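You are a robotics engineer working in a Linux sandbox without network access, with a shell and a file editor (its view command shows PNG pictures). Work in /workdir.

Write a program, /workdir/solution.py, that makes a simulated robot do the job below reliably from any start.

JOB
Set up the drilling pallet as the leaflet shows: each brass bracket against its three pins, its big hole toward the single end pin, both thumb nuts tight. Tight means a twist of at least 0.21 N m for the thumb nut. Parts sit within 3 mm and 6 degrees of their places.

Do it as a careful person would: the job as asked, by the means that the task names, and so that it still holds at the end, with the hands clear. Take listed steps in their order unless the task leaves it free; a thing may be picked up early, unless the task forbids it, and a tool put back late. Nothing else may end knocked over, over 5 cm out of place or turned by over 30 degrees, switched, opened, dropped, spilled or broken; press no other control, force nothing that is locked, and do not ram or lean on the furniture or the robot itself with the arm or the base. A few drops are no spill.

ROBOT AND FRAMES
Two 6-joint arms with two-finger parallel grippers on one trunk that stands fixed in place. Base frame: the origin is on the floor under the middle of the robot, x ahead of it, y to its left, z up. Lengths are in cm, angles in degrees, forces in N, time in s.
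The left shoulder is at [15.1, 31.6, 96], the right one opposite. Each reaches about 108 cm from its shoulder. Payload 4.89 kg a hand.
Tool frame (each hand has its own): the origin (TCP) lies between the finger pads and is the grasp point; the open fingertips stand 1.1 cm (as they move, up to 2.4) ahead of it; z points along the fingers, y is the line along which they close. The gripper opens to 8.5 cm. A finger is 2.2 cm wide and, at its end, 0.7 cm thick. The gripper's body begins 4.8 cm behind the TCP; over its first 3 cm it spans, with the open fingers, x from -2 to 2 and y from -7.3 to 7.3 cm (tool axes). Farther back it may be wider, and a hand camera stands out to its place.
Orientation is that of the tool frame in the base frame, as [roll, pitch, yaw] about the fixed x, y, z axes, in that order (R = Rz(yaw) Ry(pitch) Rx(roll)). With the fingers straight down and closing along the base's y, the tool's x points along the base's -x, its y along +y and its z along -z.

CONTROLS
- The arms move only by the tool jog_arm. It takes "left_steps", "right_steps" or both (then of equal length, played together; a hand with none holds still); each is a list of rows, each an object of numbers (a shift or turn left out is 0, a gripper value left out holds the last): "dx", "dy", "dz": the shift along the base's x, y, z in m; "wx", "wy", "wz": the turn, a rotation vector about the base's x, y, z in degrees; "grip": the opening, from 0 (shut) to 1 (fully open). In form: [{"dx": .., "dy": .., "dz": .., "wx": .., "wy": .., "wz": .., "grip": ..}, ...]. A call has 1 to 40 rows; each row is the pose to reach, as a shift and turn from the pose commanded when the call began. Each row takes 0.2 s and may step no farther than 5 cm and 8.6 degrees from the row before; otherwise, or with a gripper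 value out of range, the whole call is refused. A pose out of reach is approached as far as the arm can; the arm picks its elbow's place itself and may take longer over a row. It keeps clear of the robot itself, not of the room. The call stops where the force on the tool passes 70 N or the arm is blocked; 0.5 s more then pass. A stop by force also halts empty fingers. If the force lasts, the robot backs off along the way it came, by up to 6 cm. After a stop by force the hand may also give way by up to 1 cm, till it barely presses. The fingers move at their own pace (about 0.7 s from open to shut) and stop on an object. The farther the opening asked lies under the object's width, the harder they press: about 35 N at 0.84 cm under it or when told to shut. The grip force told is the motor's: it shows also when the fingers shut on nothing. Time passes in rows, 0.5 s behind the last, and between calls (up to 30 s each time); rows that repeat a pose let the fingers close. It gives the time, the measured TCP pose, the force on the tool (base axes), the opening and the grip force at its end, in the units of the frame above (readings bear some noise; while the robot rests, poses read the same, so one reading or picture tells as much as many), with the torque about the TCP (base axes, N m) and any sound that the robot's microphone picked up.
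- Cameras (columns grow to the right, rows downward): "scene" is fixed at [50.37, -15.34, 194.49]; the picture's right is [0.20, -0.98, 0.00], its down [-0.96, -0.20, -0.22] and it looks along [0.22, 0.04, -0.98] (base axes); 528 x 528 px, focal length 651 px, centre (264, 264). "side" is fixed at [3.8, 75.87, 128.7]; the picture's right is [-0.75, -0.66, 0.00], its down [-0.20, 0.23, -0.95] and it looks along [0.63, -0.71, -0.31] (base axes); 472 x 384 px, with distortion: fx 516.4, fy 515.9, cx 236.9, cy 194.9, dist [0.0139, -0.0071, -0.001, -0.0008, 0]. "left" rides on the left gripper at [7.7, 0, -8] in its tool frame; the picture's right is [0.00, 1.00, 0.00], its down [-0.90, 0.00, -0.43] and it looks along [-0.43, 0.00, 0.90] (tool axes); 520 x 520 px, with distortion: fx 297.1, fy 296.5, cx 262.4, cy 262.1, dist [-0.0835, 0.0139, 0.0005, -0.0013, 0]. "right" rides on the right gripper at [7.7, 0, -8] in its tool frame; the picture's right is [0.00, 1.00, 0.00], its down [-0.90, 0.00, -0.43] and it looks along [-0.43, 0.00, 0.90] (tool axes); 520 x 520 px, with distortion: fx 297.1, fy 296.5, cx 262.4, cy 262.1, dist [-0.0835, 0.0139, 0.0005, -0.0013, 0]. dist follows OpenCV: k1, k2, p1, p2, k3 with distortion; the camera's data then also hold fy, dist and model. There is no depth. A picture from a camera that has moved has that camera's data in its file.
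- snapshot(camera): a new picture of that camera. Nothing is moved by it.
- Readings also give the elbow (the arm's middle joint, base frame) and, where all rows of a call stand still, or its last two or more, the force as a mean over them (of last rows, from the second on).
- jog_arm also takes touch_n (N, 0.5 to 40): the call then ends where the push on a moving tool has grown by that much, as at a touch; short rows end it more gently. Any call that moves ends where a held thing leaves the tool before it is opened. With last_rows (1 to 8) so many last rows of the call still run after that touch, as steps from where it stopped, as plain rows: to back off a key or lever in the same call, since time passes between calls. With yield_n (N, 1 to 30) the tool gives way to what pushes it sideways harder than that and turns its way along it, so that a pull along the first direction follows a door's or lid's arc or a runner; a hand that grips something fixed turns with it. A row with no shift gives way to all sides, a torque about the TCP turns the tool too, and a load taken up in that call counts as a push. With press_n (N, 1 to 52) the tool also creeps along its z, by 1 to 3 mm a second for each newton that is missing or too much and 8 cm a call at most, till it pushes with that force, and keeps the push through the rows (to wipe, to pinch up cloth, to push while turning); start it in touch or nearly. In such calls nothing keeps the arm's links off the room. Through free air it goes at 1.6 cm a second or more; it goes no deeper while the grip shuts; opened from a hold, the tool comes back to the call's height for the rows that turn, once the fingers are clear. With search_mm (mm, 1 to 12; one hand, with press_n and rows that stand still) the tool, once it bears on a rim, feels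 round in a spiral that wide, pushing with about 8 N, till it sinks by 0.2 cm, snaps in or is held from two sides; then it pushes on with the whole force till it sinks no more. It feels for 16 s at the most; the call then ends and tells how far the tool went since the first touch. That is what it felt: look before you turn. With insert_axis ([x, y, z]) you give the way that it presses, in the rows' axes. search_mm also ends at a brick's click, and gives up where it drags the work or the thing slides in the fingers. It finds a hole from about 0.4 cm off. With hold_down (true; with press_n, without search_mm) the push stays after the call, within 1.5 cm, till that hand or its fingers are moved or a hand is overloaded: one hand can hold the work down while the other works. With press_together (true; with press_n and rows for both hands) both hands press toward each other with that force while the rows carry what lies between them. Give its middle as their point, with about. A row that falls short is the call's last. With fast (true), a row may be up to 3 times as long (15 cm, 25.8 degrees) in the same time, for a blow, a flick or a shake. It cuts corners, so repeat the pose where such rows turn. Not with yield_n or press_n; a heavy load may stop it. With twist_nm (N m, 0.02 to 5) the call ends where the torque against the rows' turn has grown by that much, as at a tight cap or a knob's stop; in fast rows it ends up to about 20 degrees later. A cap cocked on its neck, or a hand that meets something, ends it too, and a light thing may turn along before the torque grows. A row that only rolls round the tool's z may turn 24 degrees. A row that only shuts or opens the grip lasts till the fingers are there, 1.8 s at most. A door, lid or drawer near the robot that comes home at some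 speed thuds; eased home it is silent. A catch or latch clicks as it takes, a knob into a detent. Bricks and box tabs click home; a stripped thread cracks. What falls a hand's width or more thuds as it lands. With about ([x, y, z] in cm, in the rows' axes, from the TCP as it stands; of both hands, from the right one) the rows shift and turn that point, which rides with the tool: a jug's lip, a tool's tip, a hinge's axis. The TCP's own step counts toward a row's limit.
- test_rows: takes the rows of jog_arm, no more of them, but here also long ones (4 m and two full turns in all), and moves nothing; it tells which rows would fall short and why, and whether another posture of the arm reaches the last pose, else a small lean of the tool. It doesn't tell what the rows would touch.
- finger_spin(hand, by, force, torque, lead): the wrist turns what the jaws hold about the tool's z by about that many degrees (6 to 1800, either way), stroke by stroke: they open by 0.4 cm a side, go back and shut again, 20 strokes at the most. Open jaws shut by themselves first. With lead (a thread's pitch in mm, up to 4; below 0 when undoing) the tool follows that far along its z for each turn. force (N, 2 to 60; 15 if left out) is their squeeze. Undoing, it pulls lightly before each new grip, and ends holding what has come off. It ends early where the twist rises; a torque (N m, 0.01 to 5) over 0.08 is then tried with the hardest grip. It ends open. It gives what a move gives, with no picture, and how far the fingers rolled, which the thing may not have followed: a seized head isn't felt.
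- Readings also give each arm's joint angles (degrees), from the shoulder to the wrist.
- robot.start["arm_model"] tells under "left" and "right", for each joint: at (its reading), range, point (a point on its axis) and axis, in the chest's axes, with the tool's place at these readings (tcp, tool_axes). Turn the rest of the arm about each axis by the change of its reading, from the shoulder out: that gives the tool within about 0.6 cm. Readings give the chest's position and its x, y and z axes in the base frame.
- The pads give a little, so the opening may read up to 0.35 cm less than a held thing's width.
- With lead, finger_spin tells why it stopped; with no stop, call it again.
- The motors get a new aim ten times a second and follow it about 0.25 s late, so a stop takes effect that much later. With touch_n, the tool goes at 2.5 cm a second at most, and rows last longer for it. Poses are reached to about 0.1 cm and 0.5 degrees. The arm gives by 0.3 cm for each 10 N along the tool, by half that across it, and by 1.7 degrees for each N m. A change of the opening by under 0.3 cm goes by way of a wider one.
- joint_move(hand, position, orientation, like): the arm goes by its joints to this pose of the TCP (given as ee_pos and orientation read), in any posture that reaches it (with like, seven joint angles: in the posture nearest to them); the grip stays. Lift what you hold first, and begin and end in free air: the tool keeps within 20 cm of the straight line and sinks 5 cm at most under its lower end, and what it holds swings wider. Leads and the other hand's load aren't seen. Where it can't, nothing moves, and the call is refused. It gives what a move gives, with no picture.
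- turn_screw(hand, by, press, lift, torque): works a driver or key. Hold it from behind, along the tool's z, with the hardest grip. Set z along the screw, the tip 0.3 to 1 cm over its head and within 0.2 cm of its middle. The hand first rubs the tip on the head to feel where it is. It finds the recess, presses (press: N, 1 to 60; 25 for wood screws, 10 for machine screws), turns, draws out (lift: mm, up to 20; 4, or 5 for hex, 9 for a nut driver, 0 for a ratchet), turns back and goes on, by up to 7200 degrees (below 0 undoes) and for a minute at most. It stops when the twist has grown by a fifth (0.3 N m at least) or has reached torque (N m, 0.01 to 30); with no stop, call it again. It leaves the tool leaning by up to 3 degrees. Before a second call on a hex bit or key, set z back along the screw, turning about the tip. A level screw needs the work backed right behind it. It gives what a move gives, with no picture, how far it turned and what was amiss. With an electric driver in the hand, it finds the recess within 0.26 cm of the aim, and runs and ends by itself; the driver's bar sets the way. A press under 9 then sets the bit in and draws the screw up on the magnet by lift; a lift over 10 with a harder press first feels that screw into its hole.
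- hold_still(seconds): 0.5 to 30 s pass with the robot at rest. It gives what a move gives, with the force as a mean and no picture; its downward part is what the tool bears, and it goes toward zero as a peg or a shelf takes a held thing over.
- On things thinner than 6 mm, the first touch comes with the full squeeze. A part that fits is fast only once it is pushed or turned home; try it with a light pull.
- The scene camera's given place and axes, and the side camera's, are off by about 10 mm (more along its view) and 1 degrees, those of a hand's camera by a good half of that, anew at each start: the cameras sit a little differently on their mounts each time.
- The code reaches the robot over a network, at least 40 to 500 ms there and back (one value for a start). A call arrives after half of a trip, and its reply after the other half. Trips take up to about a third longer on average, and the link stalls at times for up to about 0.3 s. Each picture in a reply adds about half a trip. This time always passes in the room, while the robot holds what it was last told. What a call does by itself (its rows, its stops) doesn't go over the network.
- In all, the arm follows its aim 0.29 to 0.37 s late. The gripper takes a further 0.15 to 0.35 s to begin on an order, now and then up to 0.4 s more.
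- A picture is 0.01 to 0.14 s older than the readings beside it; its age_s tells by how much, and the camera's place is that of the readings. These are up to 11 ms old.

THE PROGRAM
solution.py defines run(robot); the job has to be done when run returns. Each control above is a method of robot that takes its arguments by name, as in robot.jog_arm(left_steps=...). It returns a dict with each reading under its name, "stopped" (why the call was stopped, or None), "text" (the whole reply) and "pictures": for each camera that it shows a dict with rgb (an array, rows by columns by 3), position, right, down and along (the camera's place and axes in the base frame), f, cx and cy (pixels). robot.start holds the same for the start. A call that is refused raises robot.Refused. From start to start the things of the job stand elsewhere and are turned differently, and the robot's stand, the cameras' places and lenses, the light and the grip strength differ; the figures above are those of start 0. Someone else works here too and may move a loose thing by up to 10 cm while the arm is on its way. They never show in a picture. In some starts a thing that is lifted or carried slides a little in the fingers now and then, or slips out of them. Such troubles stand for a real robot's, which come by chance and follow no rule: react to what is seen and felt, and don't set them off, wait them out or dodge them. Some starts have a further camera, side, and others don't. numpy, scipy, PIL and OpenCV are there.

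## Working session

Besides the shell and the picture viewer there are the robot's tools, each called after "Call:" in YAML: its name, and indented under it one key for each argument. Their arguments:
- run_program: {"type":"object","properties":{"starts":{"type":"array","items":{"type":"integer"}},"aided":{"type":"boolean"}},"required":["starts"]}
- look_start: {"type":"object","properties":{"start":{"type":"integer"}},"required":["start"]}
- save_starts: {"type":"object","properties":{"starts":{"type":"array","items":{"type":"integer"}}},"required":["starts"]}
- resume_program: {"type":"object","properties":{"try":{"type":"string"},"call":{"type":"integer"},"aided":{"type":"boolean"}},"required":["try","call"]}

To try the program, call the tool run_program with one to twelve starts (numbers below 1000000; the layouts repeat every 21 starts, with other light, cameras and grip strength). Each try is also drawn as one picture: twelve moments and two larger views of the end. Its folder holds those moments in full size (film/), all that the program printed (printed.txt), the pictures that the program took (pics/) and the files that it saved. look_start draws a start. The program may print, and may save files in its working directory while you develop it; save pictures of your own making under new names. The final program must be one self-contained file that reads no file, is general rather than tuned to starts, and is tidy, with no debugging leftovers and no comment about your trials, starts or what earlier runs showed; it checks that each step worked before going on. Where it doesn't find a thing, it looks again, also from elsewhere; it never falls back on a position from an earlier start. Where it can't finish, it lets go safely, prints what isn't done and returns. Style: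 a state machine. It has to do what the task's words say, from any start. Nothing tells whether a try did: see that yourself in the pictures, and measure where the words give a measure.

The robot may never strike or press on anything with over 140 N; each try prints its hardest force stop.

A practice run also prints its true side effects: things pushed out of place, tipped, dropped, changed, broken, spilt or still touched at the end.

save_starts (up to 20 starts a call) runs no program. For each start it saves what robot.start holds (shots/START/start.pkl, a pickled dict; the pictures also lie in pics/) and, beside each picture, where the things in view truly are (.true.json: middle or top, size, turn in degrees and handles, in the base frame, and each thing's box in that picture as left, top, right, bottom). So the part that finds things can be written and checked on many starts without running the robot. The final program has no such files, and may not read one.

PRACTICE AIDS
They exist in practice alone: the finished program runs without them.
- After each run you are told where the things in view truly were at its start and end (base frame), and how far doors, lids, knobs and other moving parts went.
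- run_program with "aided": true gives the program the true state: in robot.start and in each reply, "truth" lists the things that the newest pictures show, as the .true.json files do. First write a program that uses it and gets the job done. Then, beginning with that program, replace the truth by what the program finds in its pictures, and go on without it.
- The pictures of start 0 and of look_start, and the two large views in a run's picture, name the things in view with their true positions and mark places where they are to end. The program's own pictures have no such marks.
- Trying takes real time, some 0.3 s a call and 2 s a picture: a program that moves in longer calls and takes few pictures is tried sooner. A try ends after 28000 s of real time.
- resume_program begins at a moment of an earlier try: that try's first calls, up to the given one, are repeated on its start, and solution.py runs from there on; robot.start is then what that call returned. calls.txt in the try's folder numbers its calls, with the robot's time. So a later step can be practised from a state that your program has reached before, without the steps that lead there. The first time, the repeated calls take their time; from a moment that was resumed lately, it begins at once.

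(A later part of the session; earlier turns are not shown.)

```bash
cd /workdir; sed -n 271,520p src/f_job.py; cat dev/hook.py; sort -k3 -n /tmp/mem.txt | tail -3
```

```text
            views = self.views_round(area)
            for missing in bench.missing() if len(views) > 1 else []:
                fit = bench.stray(missing, area, views)
                trace("stray", area, missing, fit, placed(fit.pose, missing.shape.middle))
                if fit.score > best.score:
                    kind, best = missing, fit
            if best.score > CERTAIN:
                break
        if best.score > enough:
            bench.note(kind, best.pose)
        else:
            bench.searches.pop(0)
        return self.take_stock

    # ---- states: moving a part

    def choose(self):
        """Picks the next seat in the leaflet's order and a part for it. What cannot wait where it
        lies is first put in a free place."""
        bench = self.bench
        if not bench.open_seats:
            return self.finish
        urgent = sorted((part for part in bench.parts if not self.can_wait(part)), key=lambda part: -part.middle[2])
        if any(self.plan(part, None) for part in urgent):
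            return self.approach
        for part in urgent:
            barring = bench.fitted_near(part.middle)
            if barring and grasping_cost(self.arms, bench.relief(part, *barring), part.kind, part.pose) < np.inf:
                bench.vacate(barring[-1])
                return self.choose
        kind = bench.open_seats[0].kind
        seats = sorted((seat for seat in bench.open_seats if seat.kind is kind),
                       key=lambda seat: (bench.pallet @ seat.place)[1, 3])
        parts = sorted((part for part in bench.parts if part.kind is kind),
                       key=lambda part: (not part.started, part.racked, part.middle[1]))
        if any(self.plan(part, part.started or seat) for part, seat in product(parts, seats)):
            return self.approach
        self.troubles += MOST_TROUBLES // 2
        raise Trouble(f"no {kind.name} can be {'grasped' if parts else 'found'}")

    def approach(self):
        """Goes over the part and looks where exactly it lies."""
        part, carry = self.part, self.carry
        just_seen = self.troubles and self.views_of(part.middle, 1)
        self.use(carry.arm)
        self.views = []
        self.arm.travel(shift(z=HOVER) @ carry.start @ carry.grasp, self.bench.relief(), carry.width + OPEN_TO_TAKE)
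        self.bench.parts.remove(part)
        fit = found_near([self.arm.look()], part.kind.shape, carry.start, 0.5, blockers=self.bench.around(part.middle))
        trace("aim", fit, apart(part.kind.shape, fit.pose, carry.start))
        if fit.edges > LIKELY:
            carry.start = fit.pose
        elif not just_seen:
            raise Trouble(f"the {part.kind.name} is not where it was")
        return self.take

    def take(self):
        """Lines the fingers up just over the part, lowers them round it and shuts them."""
        arm, carry, kind = self.arm, self.carry, self.part.kind
        target = carry.start @ carry.grasp
        self.failed.append(target)
        fingers = placed(target, hand(carry.width, carry.width)[0].corners)
        depth = placed(carry.start, kind.shape.corners)[:, 2].max() - fingers[:, 2].min()
        for goal, sag in ((shift(z=depth + 0.4) @ target, 0.3), (target, 0.12)):
            if arm.sink(goal):
                break
            arm.settle(goal, slack=min(0.15, (FULL_OPENING - carry.width) / 5), sag=sag)
        if (arm.pose - target)[2, 3] > 0.3:
            raise Trouble(f"the fingers met something beside the {kind.name}")
        error = inv(target) @ arm.pose
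        arm.grip(0)
        self.held = inv(carry.grasp @ shift(*error[:3, 3] * (1, 0, 1)) @ turn(turn_of(error) * Y))
        if not self.holding():
            raise Trouble(f"the fingers missed the {kind.name}")
        if self.part.started:
            return self.tighten
        if not lies_flat(self.part, self.bench.level):
            self.lift(1.5)
        self.failed.pop()
        return self.bring

    def bring(self):
        """Carries the part over its place."""
        arm, carry, kind = self.arm, self.carry, self.part.kind
        relief, target = self.bench.relief(), carry.end @ inv(self.held)
        room = relief.hand_room(target[None], carry.width, carry.width, 1.5)[0]
        over = shift(z=CARRY_HEIGHT + max(kind.entry * carry.seats, -room)) @ target
        arm.travel(over, relief, load=placed(self.held, kind.shape.skin[::3]))
        if not self.holding():
            raise Trouble(f"the {kind.name} slipped")
        return self.insert if carry.seats else self.set_down

    def set_down(self):
        """Leaves the part on the bench and looks how it lies."""
        arm, carry, kind = self.arm, self.carry, self.part.kind
        arm.sink(shift(z=-0.6) @ carry.end @ inv(self.held))
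        self.let_go()
        self.views = [arm.look()]
        fit = found_near(self.views, kind.shape, carry.end, 0.5, blockers=self.bench.around(carry.end[:3, 3]))
        trace("set down", fit, apart(kind.shape, fit.pose, carry.end))
        if self.seat is None or fit.score < SURE:
            return self.survey
        self.bench.note(kind, fit.pose)
        return self.choose

    def insert(self):
        """Lowers the part into its seat, feeling for the way in where it catches. A part that has
        slid in the fingers comes to rest with the hand that much higher."""
        arm, carry, kind = self.arm, self.carry, self.part.kind
        aside = shift(-0.2, -0.2) if kind is BRACKETS else shift()
        over = shift(z=kind.entry + 0.3) @ carry.end @ aside @ inv(self.held)
        if arm.sink(over):
            over[2, 3] = arm.pose[2, 3] + 0.4
            arm.jog([over] * 2)
        arm.settle(over, self.held[:3, 3], 0.07)
        trace("over", (arm.pose @ self.held - carry.end)[:3, 3])
        arm.slide(-(self.height() + 0.6) * Z, 0.3, touch_n=TOUCH)
        trace("in", (arm.pose @ self.held - carry.end)[:3, 3])
        if not self.holding():
            raise Trouble(f"the {kind.name} slipped")
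        if kind is NUTS:
            return self.tighten
        if kind is BRACKETS:
            return self.push_home
        if self.height() > max(0.5, kind.entry - 0.9):
            arm.jog([arm.pose] * 3, search_mm=4, **PRESS_DOWN)
            trace("SEARCHED", (arm.pose @ self.held - carry.end)[:3, 3])
        if self.height() > 0.5 and kind in (BLOCKS, STRAPS):
            arm.jog([arm.pose @ self.held @ turn(angle * Z) @ inv(self.held)
                     for angle in 4 * np.sin(np.radians(range(0, 361, 15)))], **PRESS_DOWN)
            arm.slide(-(self.height() + 0.3) * Z, 0.3, touch_n=3)
            trace("WIGGLED", (arm.pose @ self.held - carry.end)[:3, 3])
        if self.holding() and (self.height() < 0.6 or kind in (PINS, POSTS) and self.guided()):
            return self.release
        raise Trouble(f"the {kind.name} does not go in")

    def push_home(self):
        """Eases the bracket off its block, moves it against the two side pins and then against the
        end pin, and sets it down there."""
        arm = self.arm
        arm.slide(0.2 * Z)
        for axis in (1, 0):
            stopped = arm.slide(0.8 * self.carry.end[:3, axis], 0.06, touch_n=4)
            trace("pushed", (inv(self.carry.end) @ self.arm.pose @ self.held)[:3, 3])
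            if not stopped:
                raise Trouble("the bracket does not meet its pins")
        arm.slide(-0.7 * Z, 0.15, touch_n=TOUCH)
        trace("pushed", (inv(self.carry.end) @ self.arm.pose @ self.held)[:3, 3])
        return self.release

    def tighten(self):
        """Runs the nut down by some turns, until it takes the twist and stands a second try."""
        arm = self.arm
        self.spins += 1
        arm.jog([arm.pose] * 3, press_n=5)
        arm.spin(900, TIGHT)
        trace("spun", self.height())
        if arm.reply["stopped"] and arm.spin(90, PROOF):
            return self.gauge_nut
        arm.settle(shift(z=np.clip(self.height(), 0.25, NUTS.entry)) @ self.carry.end @ self.carry.grasp, slack=0.1)
        arm.grip(0)
        if not self.holding():
            raise Trouble("the thumb nut has come off")
        return self.tighten if self.spins < MOST_SPINS else self.unscrew

    def gauge_nut(self):
        """Feels with the fingertips whether the tight nut is down on its washer."""
        arm, opening = self.arm, 0.5
        arm.slide(3 * Z)
        arm.grip(opening)
        top = placed(self.carry.end, NUT.corners[:, 2].max() * Z)
        arm.sink(shift(*(top - 0.8 * Z)) @ attitude_of(arm.pose) @ shift(z=-tip_ahead(opening)))
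        proud = placed(arm.pose, hand(opening, opening)[0].corners)[:, 2].min() - top[2]
        trace("gauged", proud)
        if proud < -0.45:
            raise Trouble("the thumb nut has come off")
        return self.release if proud < 0.25 else self.unscrew

    def unscrew(self):
        """Takes a nut that binds or will not run down off its stud again."""
        arm = self.arm
        arm.slide(Z)
        arm.grip(self.carry.width + 1.5)
        arm.sink(shift(z=0.4) @ self.carry.end @ self.carry.grasp)
        for _ in range(2):
            if not self.holding():
                arm.spin(-1800, 2 * TIGHT)
        raise Trouble("the thumb nut does not run down")

    def release(self):
        """Lets go, backs off and looks whether the part lies in its seat."""
        seat = self.seat
        self.let_go()
        views = [self.arm.look()]
        fit = self.seat_fit(seat, views)
        if fit.score < SURE or not self.bench.sits(seat, fit.pose):
            fit = self.seat_fit(seat, views + self.look_again(fit.pose[:3, 3], views))
        trace("left", fit, apart(seat.kind.shape, fit.pose, self.bench.pallet @ seat.place))
        if fit.score < LIKELY or not self.bench.sits(seat, fit.pose):
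            raise Trouble(f"the {seat.kind.name} is not in its place")
        seat.filled, self.troubles, self.failed = True, 0, []
        return self.choose

    # ---- states: after a trouble, and the end

    def recover(self):
        """Frees the hand, and has the bench looked over anew."""
        arm, bench = self.arm, self.bench
        self.troubles += 1
        if self.troubles > MOST_TROUBLES:
            return self.finish if self.troubles < MOST_TROUBLES + 3 else self.report
        if self.scene_pose is None:
            return self.find_pallet
        bench.pallet_known = False
        bench.rack_known &= not {PINS, WASHERS} & set(bench.missing())
        if not self.holding():
            self.let_go()
            return self.survey
        self.lift(3)
        self.seat, self.carry.seats = None, False
        self.carry.end = put_down_pose(arm, bench.relief(), self.part.kind.shape, self.held, bench.free_place(self.part))
        return self.bring

    def finish(self):
        if self.holding():
            self.arm.sink(shift(z=self.bench.level - self.arm.pose[2, 3]) @ self.arm.pose)
        if self.held is not None:
            self.let_go()
        for arm in self.arms:
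            self.park(arm)
        return self.report

    def report(self):
        if self.bench is None:
            print("Not done: the pallet was not found.")
        elif self.bench.open_seats:
            print("Not done:", ", ".join(seat.kind.name for seat in self.bench.open_seats))
        else:
            print("Done: the pallet is set up and both thumb nuts are tight.")


def run(robot):
    job = Job(robot)
    state = job.find_pallet
    while state:
        try:
            state = state()
        except (Trouble, robot.Refused) as trouble:
            print(f"Trouble: {trouble}")
            state = job.recover


# ======== development hook (not part of the final program)
import pickle as _pk, time as _time, zlib as _zl, base64 as _b64, io as _io, traceback as _tb, weakref as _wr, resource as _rs
cv2.setNumThreads(1)
np.set_printoptions(suppress=True, linewidth=200, precision=2)
_LOG = open("log.txt", "w"); _G = dict(n=0, t=0, truth=None, views=[], job=None)
def _fmt(a):
    if isinstance(a, Fit): return f"<{_fmt(a.pose)} e{a.edges:.2f} h{a.holes:.2f} c{a.colour:.2f} v{a.seen:.2f} S{a.score:.2f}>"
    if isinstance(a, np.ndarray) and a.shape == (4, 4): return f"({a[0,3]:.2f},{a[1,3]:.2f},{a[2,3]:.2f} y{heading(a[:3,0]):.1f} t{slant(a[:3,2]):.1f})"
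    if isinstance(a, (float, np.floating)): return f"{a:.2f}"
    if isinstance(a, Kind): return a.name
    if isinstance(a, (list, tuple)): return "[" + " ".join(map(_fmt, a)) + "]"
    return str(a)
def trace(*a):
    print(f"{_G['n']:3d} {_G['t']:.0f}s", *map(_fmt, a), file=_LOG, flush=True)
class _P(_pk.Pickler):
    def persistent_id(s, o):
        if isinstance(o, _Spy): return "robot"
        if isinstance(o, (Kind, Shape)):
            for k, v in globals().items():
                if v is o: return k
        if isinstance(o, type) and globals().get(o.__name__) is o: return o.__name__
class _U(_pk.Unpickler):
    def persistent_load(s, k): return _G["robot"] if k == "robot" else globals()[k]
class _Spy:
    def __init__(s, r): s._r = r; s.start = r.start; s.Refused = r.Refused
    def __getattr__(s, name):
        def call(**kw):
            r = getattr(s._r, name)(**kw); _G["n"] += 1; _G["t"] = r.get("time", _G["t"])
            if "truth" in r: _G["truth"] = r["truth"]
            if name == "snapshot": trace("  .snap", kw["camera"])
            else:
                side = kw.get("hand") or ("left" if "left_steps" in kw else "right")
                trace("  ." + name[:4], side[0], len(kw.get(side + "_steps", ())), {k: v for k, v in kw.items() if "steps" not in k} or "", r[side + "_ee_pos"], "F", r[side + "_wrist_force"], "T", r[side + "_ft_torque"], "o", r[side + "_opening"], r["stopped"] or "", {k: v for k, v in r.items() if not k.startswith(("left", "right", "chest", "text", "truth", "time", "stopped", "pictures"))} or "")
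            return r
        return call
_look = Arm.look
def _look2(self):
    v = _look(self); _G["views"].append(dict(n=_G["n"], side=self.side, pose=v.pose, tool=self.pose, opening=self.opening, truth=_G["truth"], view=_wr.ref(v))); return v
def _poses():
    for v in _G["views"]:
        if v["view"](): v["pose"] = v["view"]().pose
def _dump():
    _pk.dump(dict(views=[{k: x for k, x in v.items() if k != "view"} for v in _G["views"]], states=_STATES), open("dump.pkl", "wb"))
Arm.look = _look2
def _state(job):
    d = dict(job.__dict__); d["views"] = []
    for k, v in d.items():
        if isinstance(v, (View, Relief)) or callable(v) and k != "robot": d[k] = None
    f = _io.BytesIO(); _P(f).dump(d); return f.getvalue()
_STATES = {}
def _wrap(name):
    f = getattr(Job, name)
    def g(self):
        _G["job"] = self; _STATES[_G["n"], name] = _state(self); t = _time.process_time()
        trace("==", name); _poses()
        if _G["t"] + _time.process_time() > _G.get("cap", 2300): print("DEV CAP"); return None
        if name == "choose": _dump()
        try: return f(self)
        except Trouble as e: trace("!! TROUBLE", e); raise
        finally:
            if _time.process_time() - t > 5: trace("   cpu", _time.process_time() - t)
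    g.__name__ = name
    setattr(Job, name, g)
_names = list(Job.__dict__)
for _n in _names[_names.index("find_pallet"):]:
    if callable(Job.__dict__[_n]) and Job.__dict__[_n].__code__.co_argcount == 1: _wrap(_n)
_run = run; _RESUME = None
def run(robot):
    robot = _G["robot"] = _Spy(robot)
    if _RESUME:
        _G["n"], name, blob = _RESUME
        def first(self):
            self.__dict__.update(_U(_io.BytesIO(_zl.decompress(_b64.b64decode(blob)))).load())
            for a in self.arms: a.reply = robot.start
            return getattr(self, name)
        Job.find_pallet = first
    try: _run(robot)
    except Exception: trace(_tb.format_exc()); raise
    finally:
        _STATES[_G["n"], "end"] = _state(_G["job"])
        _dump()
        print("calls", _G["n"], "time", _G["t"], "cpu", round(_time.process_time()), "MB", _rs.getrusage(0).ru_maxrss // 1024)
19:32:01 Mem: 3984 305 3747 13 111 3679 0.03 0.04 0.22 2/129 9995
19:33:01 Mem: 3984 307 3748 13 105 3676 0.01 0.03 0.20 1/129 10007
19:34:01 Mem: 3984 307 3752 13 98 3677 0.00 0.02 0.19 1/129 10059
```

```bash
cd /workdir; for s in 9 10 11 12 14; do echo "--- $s"; cat runs/016_start$s/printed.txt; grep -e gauged -e spun -e TROUBLE -e SEARCHED -e WIGGLED runs/016_start$s/log.txt | cut -c1-120 | tr '\n' ';'; echo; grep ' left <' runs/016_start$s/log.txt | sed 's/.*S\(0\.[0-9]*\)> \(.*\)/\1:\2/' | tr '\n' ' '; echo; grep ' aim <' runs/016_start$s/log.txt | sed 's/.* e\(0\.[0-9]*\) .*> \(.*\)/\1/' | tr '\n' ' '; echo; done; ls runs/016_start10; awk '{print $4}' /tmp/mem.txt | sort -n | tail -2; grep -n '^19:0' /tmp/mem.txt | head -5
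```

```text
--- 9
Trouble: the bracket is not where it was
Done: the pallet is set up and both thumb nuts are tight.
calls 335 time 1112.8 cpu 133 MB 742
164 420s !! TROUBLE the bracket is not where it was;226 559s SEARCHED [-0.01 -0.06  0.02];263 637s SEARCHED [-0.04  0.05  0.47];294 764s spun 0.35;297 832s spun 0.01;301 874s spun 0.13;305 892s gauged -0.06;319 978s spun 0.37;323 1046s spun 0.02;327 1088s spun -0.06;331 1106s gauged -0.08;
0.77:0.08 0.79:0.02 0.71:0.00 0.82:0.05 0.51:0.04 0.69:0.07 0.73:0.07 0.78:0.08 0.85:0.06 0.86:0.05 0.90:0.06 0.90:0.04 0.88:0.09 0.89:0.07 0.82:0.05 0.82:0.08 0.95:0.06 0.84:0.01 
0.68 0.66 0.67 0.76 0.70 0.62 0.74 0.86 0.67 0.72 0.21 0.82 0.82 0.84 0.87 0.90 0.89 0.92 0.91 0.78 0.87 
--- 10
Done: the pallet is set up and both thumb nuts are tight.
calls 332 time 1272.1 cpu 110 MB 832
 54 171s SEARCHED [-0.02  0.08 -0.03];195 482s SEARCHED [-0.05 -0.11 -0.04];247 599s SEARCHED [-0.14 -0.08  0.39];278 727s spun 0.15;282 799s spun -0.17;286 896s spun -0.34;290 963s spun 0.35;296 1018s spun 0.36;300 1039s gauged -0.04;315 1129s spun 0.36;319 1199s spun 0.17;324 1245s spun 0.11;328 1265s gauged -0.04;
0.71:0.04 0.66:0.06 0.69:0.04 0.81:0.09 0.70:0.06 0.62:0.05 0.75:0.11 0.73:0.16 0.85:0.07 0.87:0.07 0.90:0.06 0.94:0.02 0.89:0.06 0.88:0.15 0.81:0.05 0.80:0.05 0.89:0.05 0.79:0.03 
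0.65 0.75 0.76 0.72 0.67 0.67 0.96 0.62 0.82 0.89 0.93 0.94 0.93 0.95 0.91 0.90 0.84 0.76 
--- 11
Done: the pallet is set up and both thumb nuts are tight.
calls 311 time 1090.6 cpu 117 MB 824
107 292s SEARCHED [-0.03  0.02  0.01];202 508s SEARCHED [-0.02 -0.04  0.01];254 617s SEARCHED [0.03 0.   0.38];270 711s spun 0.52;273 778s spun 0.33;277 833s spun 0.28;281 852s gauged -0.04;295 941s spun 0.08;299 1010s spun -0.16;303 1064s spun -0.15;307 1083s gauged -0.05;
0.81:0.03 0.80:0.02 0.58:0.03 0.77:0.06 0.65:0.02 0.60:0.03 0.89:0.03 0.85:0.03 0.90:0.04 0.88:0.08 0.94:0.02 0.91:0.08 0.89:0.10 0.85:0.12 0.83:0.06 0.86:0.03 0.84:0.04 0.92:0.04 
0.84 0.85 0.74 0.67 0.69 0.61 0.84 0.92 0.76 0.88 0.86 0.94 0.94 0.93 0.96 0.93 0.92 0.83 0.82 
--- 12
Trouble: the right arm was stopped in row 10 (right hand): the held thing left the tool
Done: the pallet is set up and both thumb nuts are tight.
calls 355 time 1188.9 cpu 124 MB 807
 75 223s SEARCHED [-0.03 -0.01  0.02];117 326s SEARCHED [0.06 0.1  0.03];130 358s SEARCHED [ 0.01 -0.02  0.05];156 421s SEARCHED [-0.07 -0.01  0.01];217 563s SEARCHED [-0.04 -0.09  0.02];238 610s !! TROUBLE the right arm was stopped in row 10 (right hand): the held thing left the tool;283 712s SEARCHED [-0.16 -0.01  0.43];314 840s spun 0.41;318 907s spun -0.02;321 948s spun -0.16;325 966s gauged -0.05;339 1055s spun 0.26;343 1122s spun -0.16;347 1164s spun -0.11;351 1181s gauged -0.06;
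0.71:0.08 0.73:0.08 0.69:0.04 0.81:0.08 0.51:0.09 0.75:0.08 0.80:0.12 0.68:0.17 0.87:0.12 0.87:0.08 0.89:0.06 0.90:0.08 0.87:0.06 0.89:0.05 0.86:0.09 0.86:0.02 0.84:0.07 0.93:0.07 
0.68 0.70 0.71 0.74 0.55 0.69 0.86 0.78 0.71 0.88 0.88 0.93 0.94 0.90 0.95 0.93 0.91 0.88 0.82 0.77 
--- 14
Trouble: the fingers missed the rest block
Done: the pallet is set up and both thumb nuts are tight.
calls 344 time 1153.9 cpu 136 MB 745
130 326s !! TROUBLE the fingers missed the rest block;270 659s SEARCHED [-0.11  0.1   0.34];299 782s spun 0.48;303 855s spun 0.20;307 900s spun 0.12;311 919s gauged -0.08;328 1014s spun 0.40;332 1084s spun 0.22;336 1128s spun 0.05;340 1147s gauged -0.09;
0.61:0.01 0.69:0.04 0.56:0.04 0.77:0.03 0.66:0.03 0.56:0.08 0.68:0.07 0.75:0.08 0.80:0.08 0.81:0.11 0.89:0.02 0.92:0.02 0.83:0.08 0.80:0.12 0.86:0.08 0.88:0.07 0.86:0.05 0.84:0.03 
0.62 0.60 0.67 0.63 0.76 0.69 0.61 0.59 0.78 0.83 0.85 0.85 0.87 0.84 0.87 0.89 0.94 0.77 0.75 
calls.txt
dump.pkl
film
film.png
log.txt
pics
printed.txt
solution.py
3752
3754grep: /tmp/mem.txt: binary file matches
```

```bash
cd /workdir; dev/lg 16 10 270 302 330; grep -a '^19:0' /tmp/mem.txt | head -12
```

```text
270 649s   .jog_ r 2  [98.48 -42.98 78.74] F [0.50 0.00 0.50] T [-0.01 0.01 0.03] o 3.72  
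271 651s   .jog_ r 6 {touch_n: 6} [98.57 -42.96 77.00] F [1.20 0.20 0.00] T [0.04 0.01 0.00] o 3.72  
272 652s   .jog_ r 1  [98.57 -42.96 77.00] F [-0.10 -0.10 0.90] T [-0.01 0.00 0.02] o 2.95  
273 656s   .jog_ r 12  [84.29 -28.40 87.35] F [0.40 -0.10 -0.30] T [-0.03 0.02 -0.02] o 2.95  
274 658s   .jog_ r 5 {touch_n: 6} [84.41 -28.21 86.05] F [0.00 -0.50 -0.90] T [0.04 0.00 -0.04] o 2.95  
275 659s   .jog_ r 2  [84.39 -28.36 86.03] F [0.20 0.20 0.60] T [0.00 -0.01 0.05] o 2.95  
275 659s over [ 0.   -0.02  1.03]
276 660s   .jog_ r 7 {touch_n: 6} [84.36 -28.33 85.74] F [-0.40 0.20 0.30] T [-0.05 0.00 -0.03] o 2.95 ST 3 : touch
276 660s in [-0.03  0.    0.74]
277 662s   .jog_ r 3 {press_n: 5} [84.39 -28.33 85.69] F [-4.50 -0.60 3.80] T [-0.04 0.09 -0.05] o 2.95  
278 727s   .fing r 0 {hand: right, by: 900, force: 20, torque: 0.36, lead: 1.25} [84.37 -28.32 85.15] F [-0.40 -0.70 -0.90] T [-0.02 -0.01 0.04] o 4.40  {fingers rolled: 900.0, strokes: 7}
278 727s spun 0.15
279 729s   .jog_ r 2  [84.30 -28.40 85.23] F [-0.40 -0.40 -0.40] T [-0.05 -0.02 0.03] o 4.40  
280 731s   .jog_ r 1  [84.31 -28.35 85.24] F [-2.90 3.30 -0.60] T [0.04 0.00 0.00] o 2.88  
281 732s   .jog_ r 3 {press_n: 5} [84.31 -28.35 85.24] F [-3.70 2.10 6.70] T [0.07 0.08 0.01] o 2.88  
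282 799s   .fing r 0 {hand: right, by: 900, force: 20, torque: 0.36, lead: 1.25} [84.40 -28.33 84.83] F [-0.10 -0.50 -0.50] T [0.01 0.01 -0.02] o 4.39  {fingers rolled: 900.0, strokes: 7}
282 799s spun -0.17
283 800s   .jog_ r 2  [84.35 -28.28 85.15] F [0.70 0.10 -0.30] T [0.02 0.01 0.02] o 4.39  
284 801s   .jog_ r 1  [84.36 -28.32 85.16] F [0.00 -1.30 -0.90] T [0.01 0.04 -0.03] o 2.87  
285 803s   .jog_ r 3 {press_n: 5} [84.36 -28.32 85.16] F [-1.10 -1.10 7.30] T [-0.04 0.10 -0.01] o 2.87  
286 896s   .fing r 0 {hand: right, by: 900, force: 20, torque: 0.36, lead: 1.25} [84.36 -28.32 84.66] F [0.10 0.50 0.40] T [0.00 0.02 -0.02] o 4.44  {fingers rolled: 821.0, strokes: 10}
286 896s spun -0.34
287 898s   .jog_ r 7  [84.30 -28.25 85.17] F [-0.30 0.50 0.80] T [0.00 -0.01 0.02] o 4.39  
288 900s   .jog_ r 1  [84.29 -28.32 85.18] F [-0.50 -3.80 -0.80] T [0.00 0.01 -0.03] o 3.00  
289 902s   .jog_ r 3 {press_n: 5} [84.30 -28.32 85.18] F [-4.60 -3.20 5.50] T [-0.02 0.04 -0.02] o 3.00  
290 963s   .fing r 0 {hand: right, by: 900, force: 20, torque: 0.36, lead: 1.25} [84.34 -28.36 85.33] F [0.60 -0.10 -0.50] T [-0.03 0.01 0.01] o 4.54  {fingers rolled: 691.0, strokes: 6}
290 963s spun 0.35
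291 968s   .jog_ r 20  [84.44 -28.41 85.21] F [-1.10 1.20 0.50] T [0.00 0.01 0.02] o 4.54  
292 969s   .jog_ r 2  [84.23 -28.32 85.31] F [-0.70 -0.30 0.10] T [0.00 0.02 0.00] o 4.54  
293 970s   .jog_ r 2  [84.28 -28.27 85.32] F [-0.30 0.00 0.00] T [0.00 -0.02 0.02] o 4.54  
294 972s   .jog_ r 1  [84.32 -28.32 85.32] F [0.40 -2.20 0.20] T [-0.07 -0.02 -0.02] o 2.97  
295 974s   .jog_ r 3 {press_n: 5} [84.33 -28.33 85.32] F [-3.00 -2.80 5.60] T [-0.07 0.09 0.00] o 2.97  
296 1018s   .fing r 0 {hand: right, by: 900, force: 20, torque: 0.36, lead: 1.25} [84.34 -28.32 85.36] F [-0.40 0.50 -0.20] T [-0.02 -0.07 -0.01] o 4.47 the twist at the wrist rose to the torque asked for {fingers rolled: 378.0, strokes: 5}
296 1018s spun 0.36
297 1034s   .fing r 0 {hand: right, by: 90, force: 20, torque: 0.27, lead: 1.25} [84.31 -28.32 85.46] F [-0.10 0.00 -0.70] T [0.02 0.01 -0.03] o 4.47 the twist at the wrist rose to the torque asked for {fingers rolled: 53.0, strokes: 2}
298 1035s   .jog_ r 3  [84.26 -28.24 88.40] F [-0.20 0.30 0.10] T [-0.03 -0.01 -0.01] o 4.47  
299 1037s   .jog_ r 1  [84.26 -28.23 88.39] F [-0.50 0.10 -0.30] T [-0.02 0.01 -0.01] o 0.55  
300 1039s   .jog_ r 8 {touch_n: 6} [84.26 -28.44 86.32] F [-1.10 0.30 0.80] T [0.01 0.00 0.00] o 0.55 ST 8 : touch
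300 1039s gauged -0.04
301 1040s   .jog_ r 1  [84.25 -28.43 86.34] F [-0.10 0.50 1.10] T [0.03 0.01 -0.04] o 0.87  
302 1042s   .jog_ r 4  [84.27 -28.40 91.11] F [0.40 0.60 0.00] T [-0.01 0.01 0.02] o 0.87  
19:00:00 Mem: 3984 2783 1075 13 351 1201 1.42 1.76 1.12 2/149 9456
19:01:00 Mem: 3984 2808 1056 13 345 1176 1.20 1.64 1.12 2/149 9468
19:02:00 Mem: 3984 2790 1093 13 326 1194 0.97 1.47 1.09 3/149 9480
19:03:00 Mem: 3984 2817 1064 13 328 1167 0.75 1.32 1.06 2/149 9492
19:04:00 Mem: 3984 2838 1050 13 321 1146 0.64 1.18 1.03 2/148 9504
19:05:00 Mem: 3984 2846 1038 13 326 1138 0.76 1.11 1.01 4/147 9516
19:06:00 Mem: 3984 2847 1033 13 329 1137 0.44 0.95 0.96 4/147 9528
19:07:00 Mem: 3984 2868 1011 13 330 1116 0.39 0.85 0.93 3/147 9540
19:08:00 Mem: 3984 2870 1007 13 331 1114 0.40 0.77 0.89 1/148 9553
19:09:00 Mem: 3984 2870 1003 13 336 1113 0.46 0.72 0.87 1/148 9565
```

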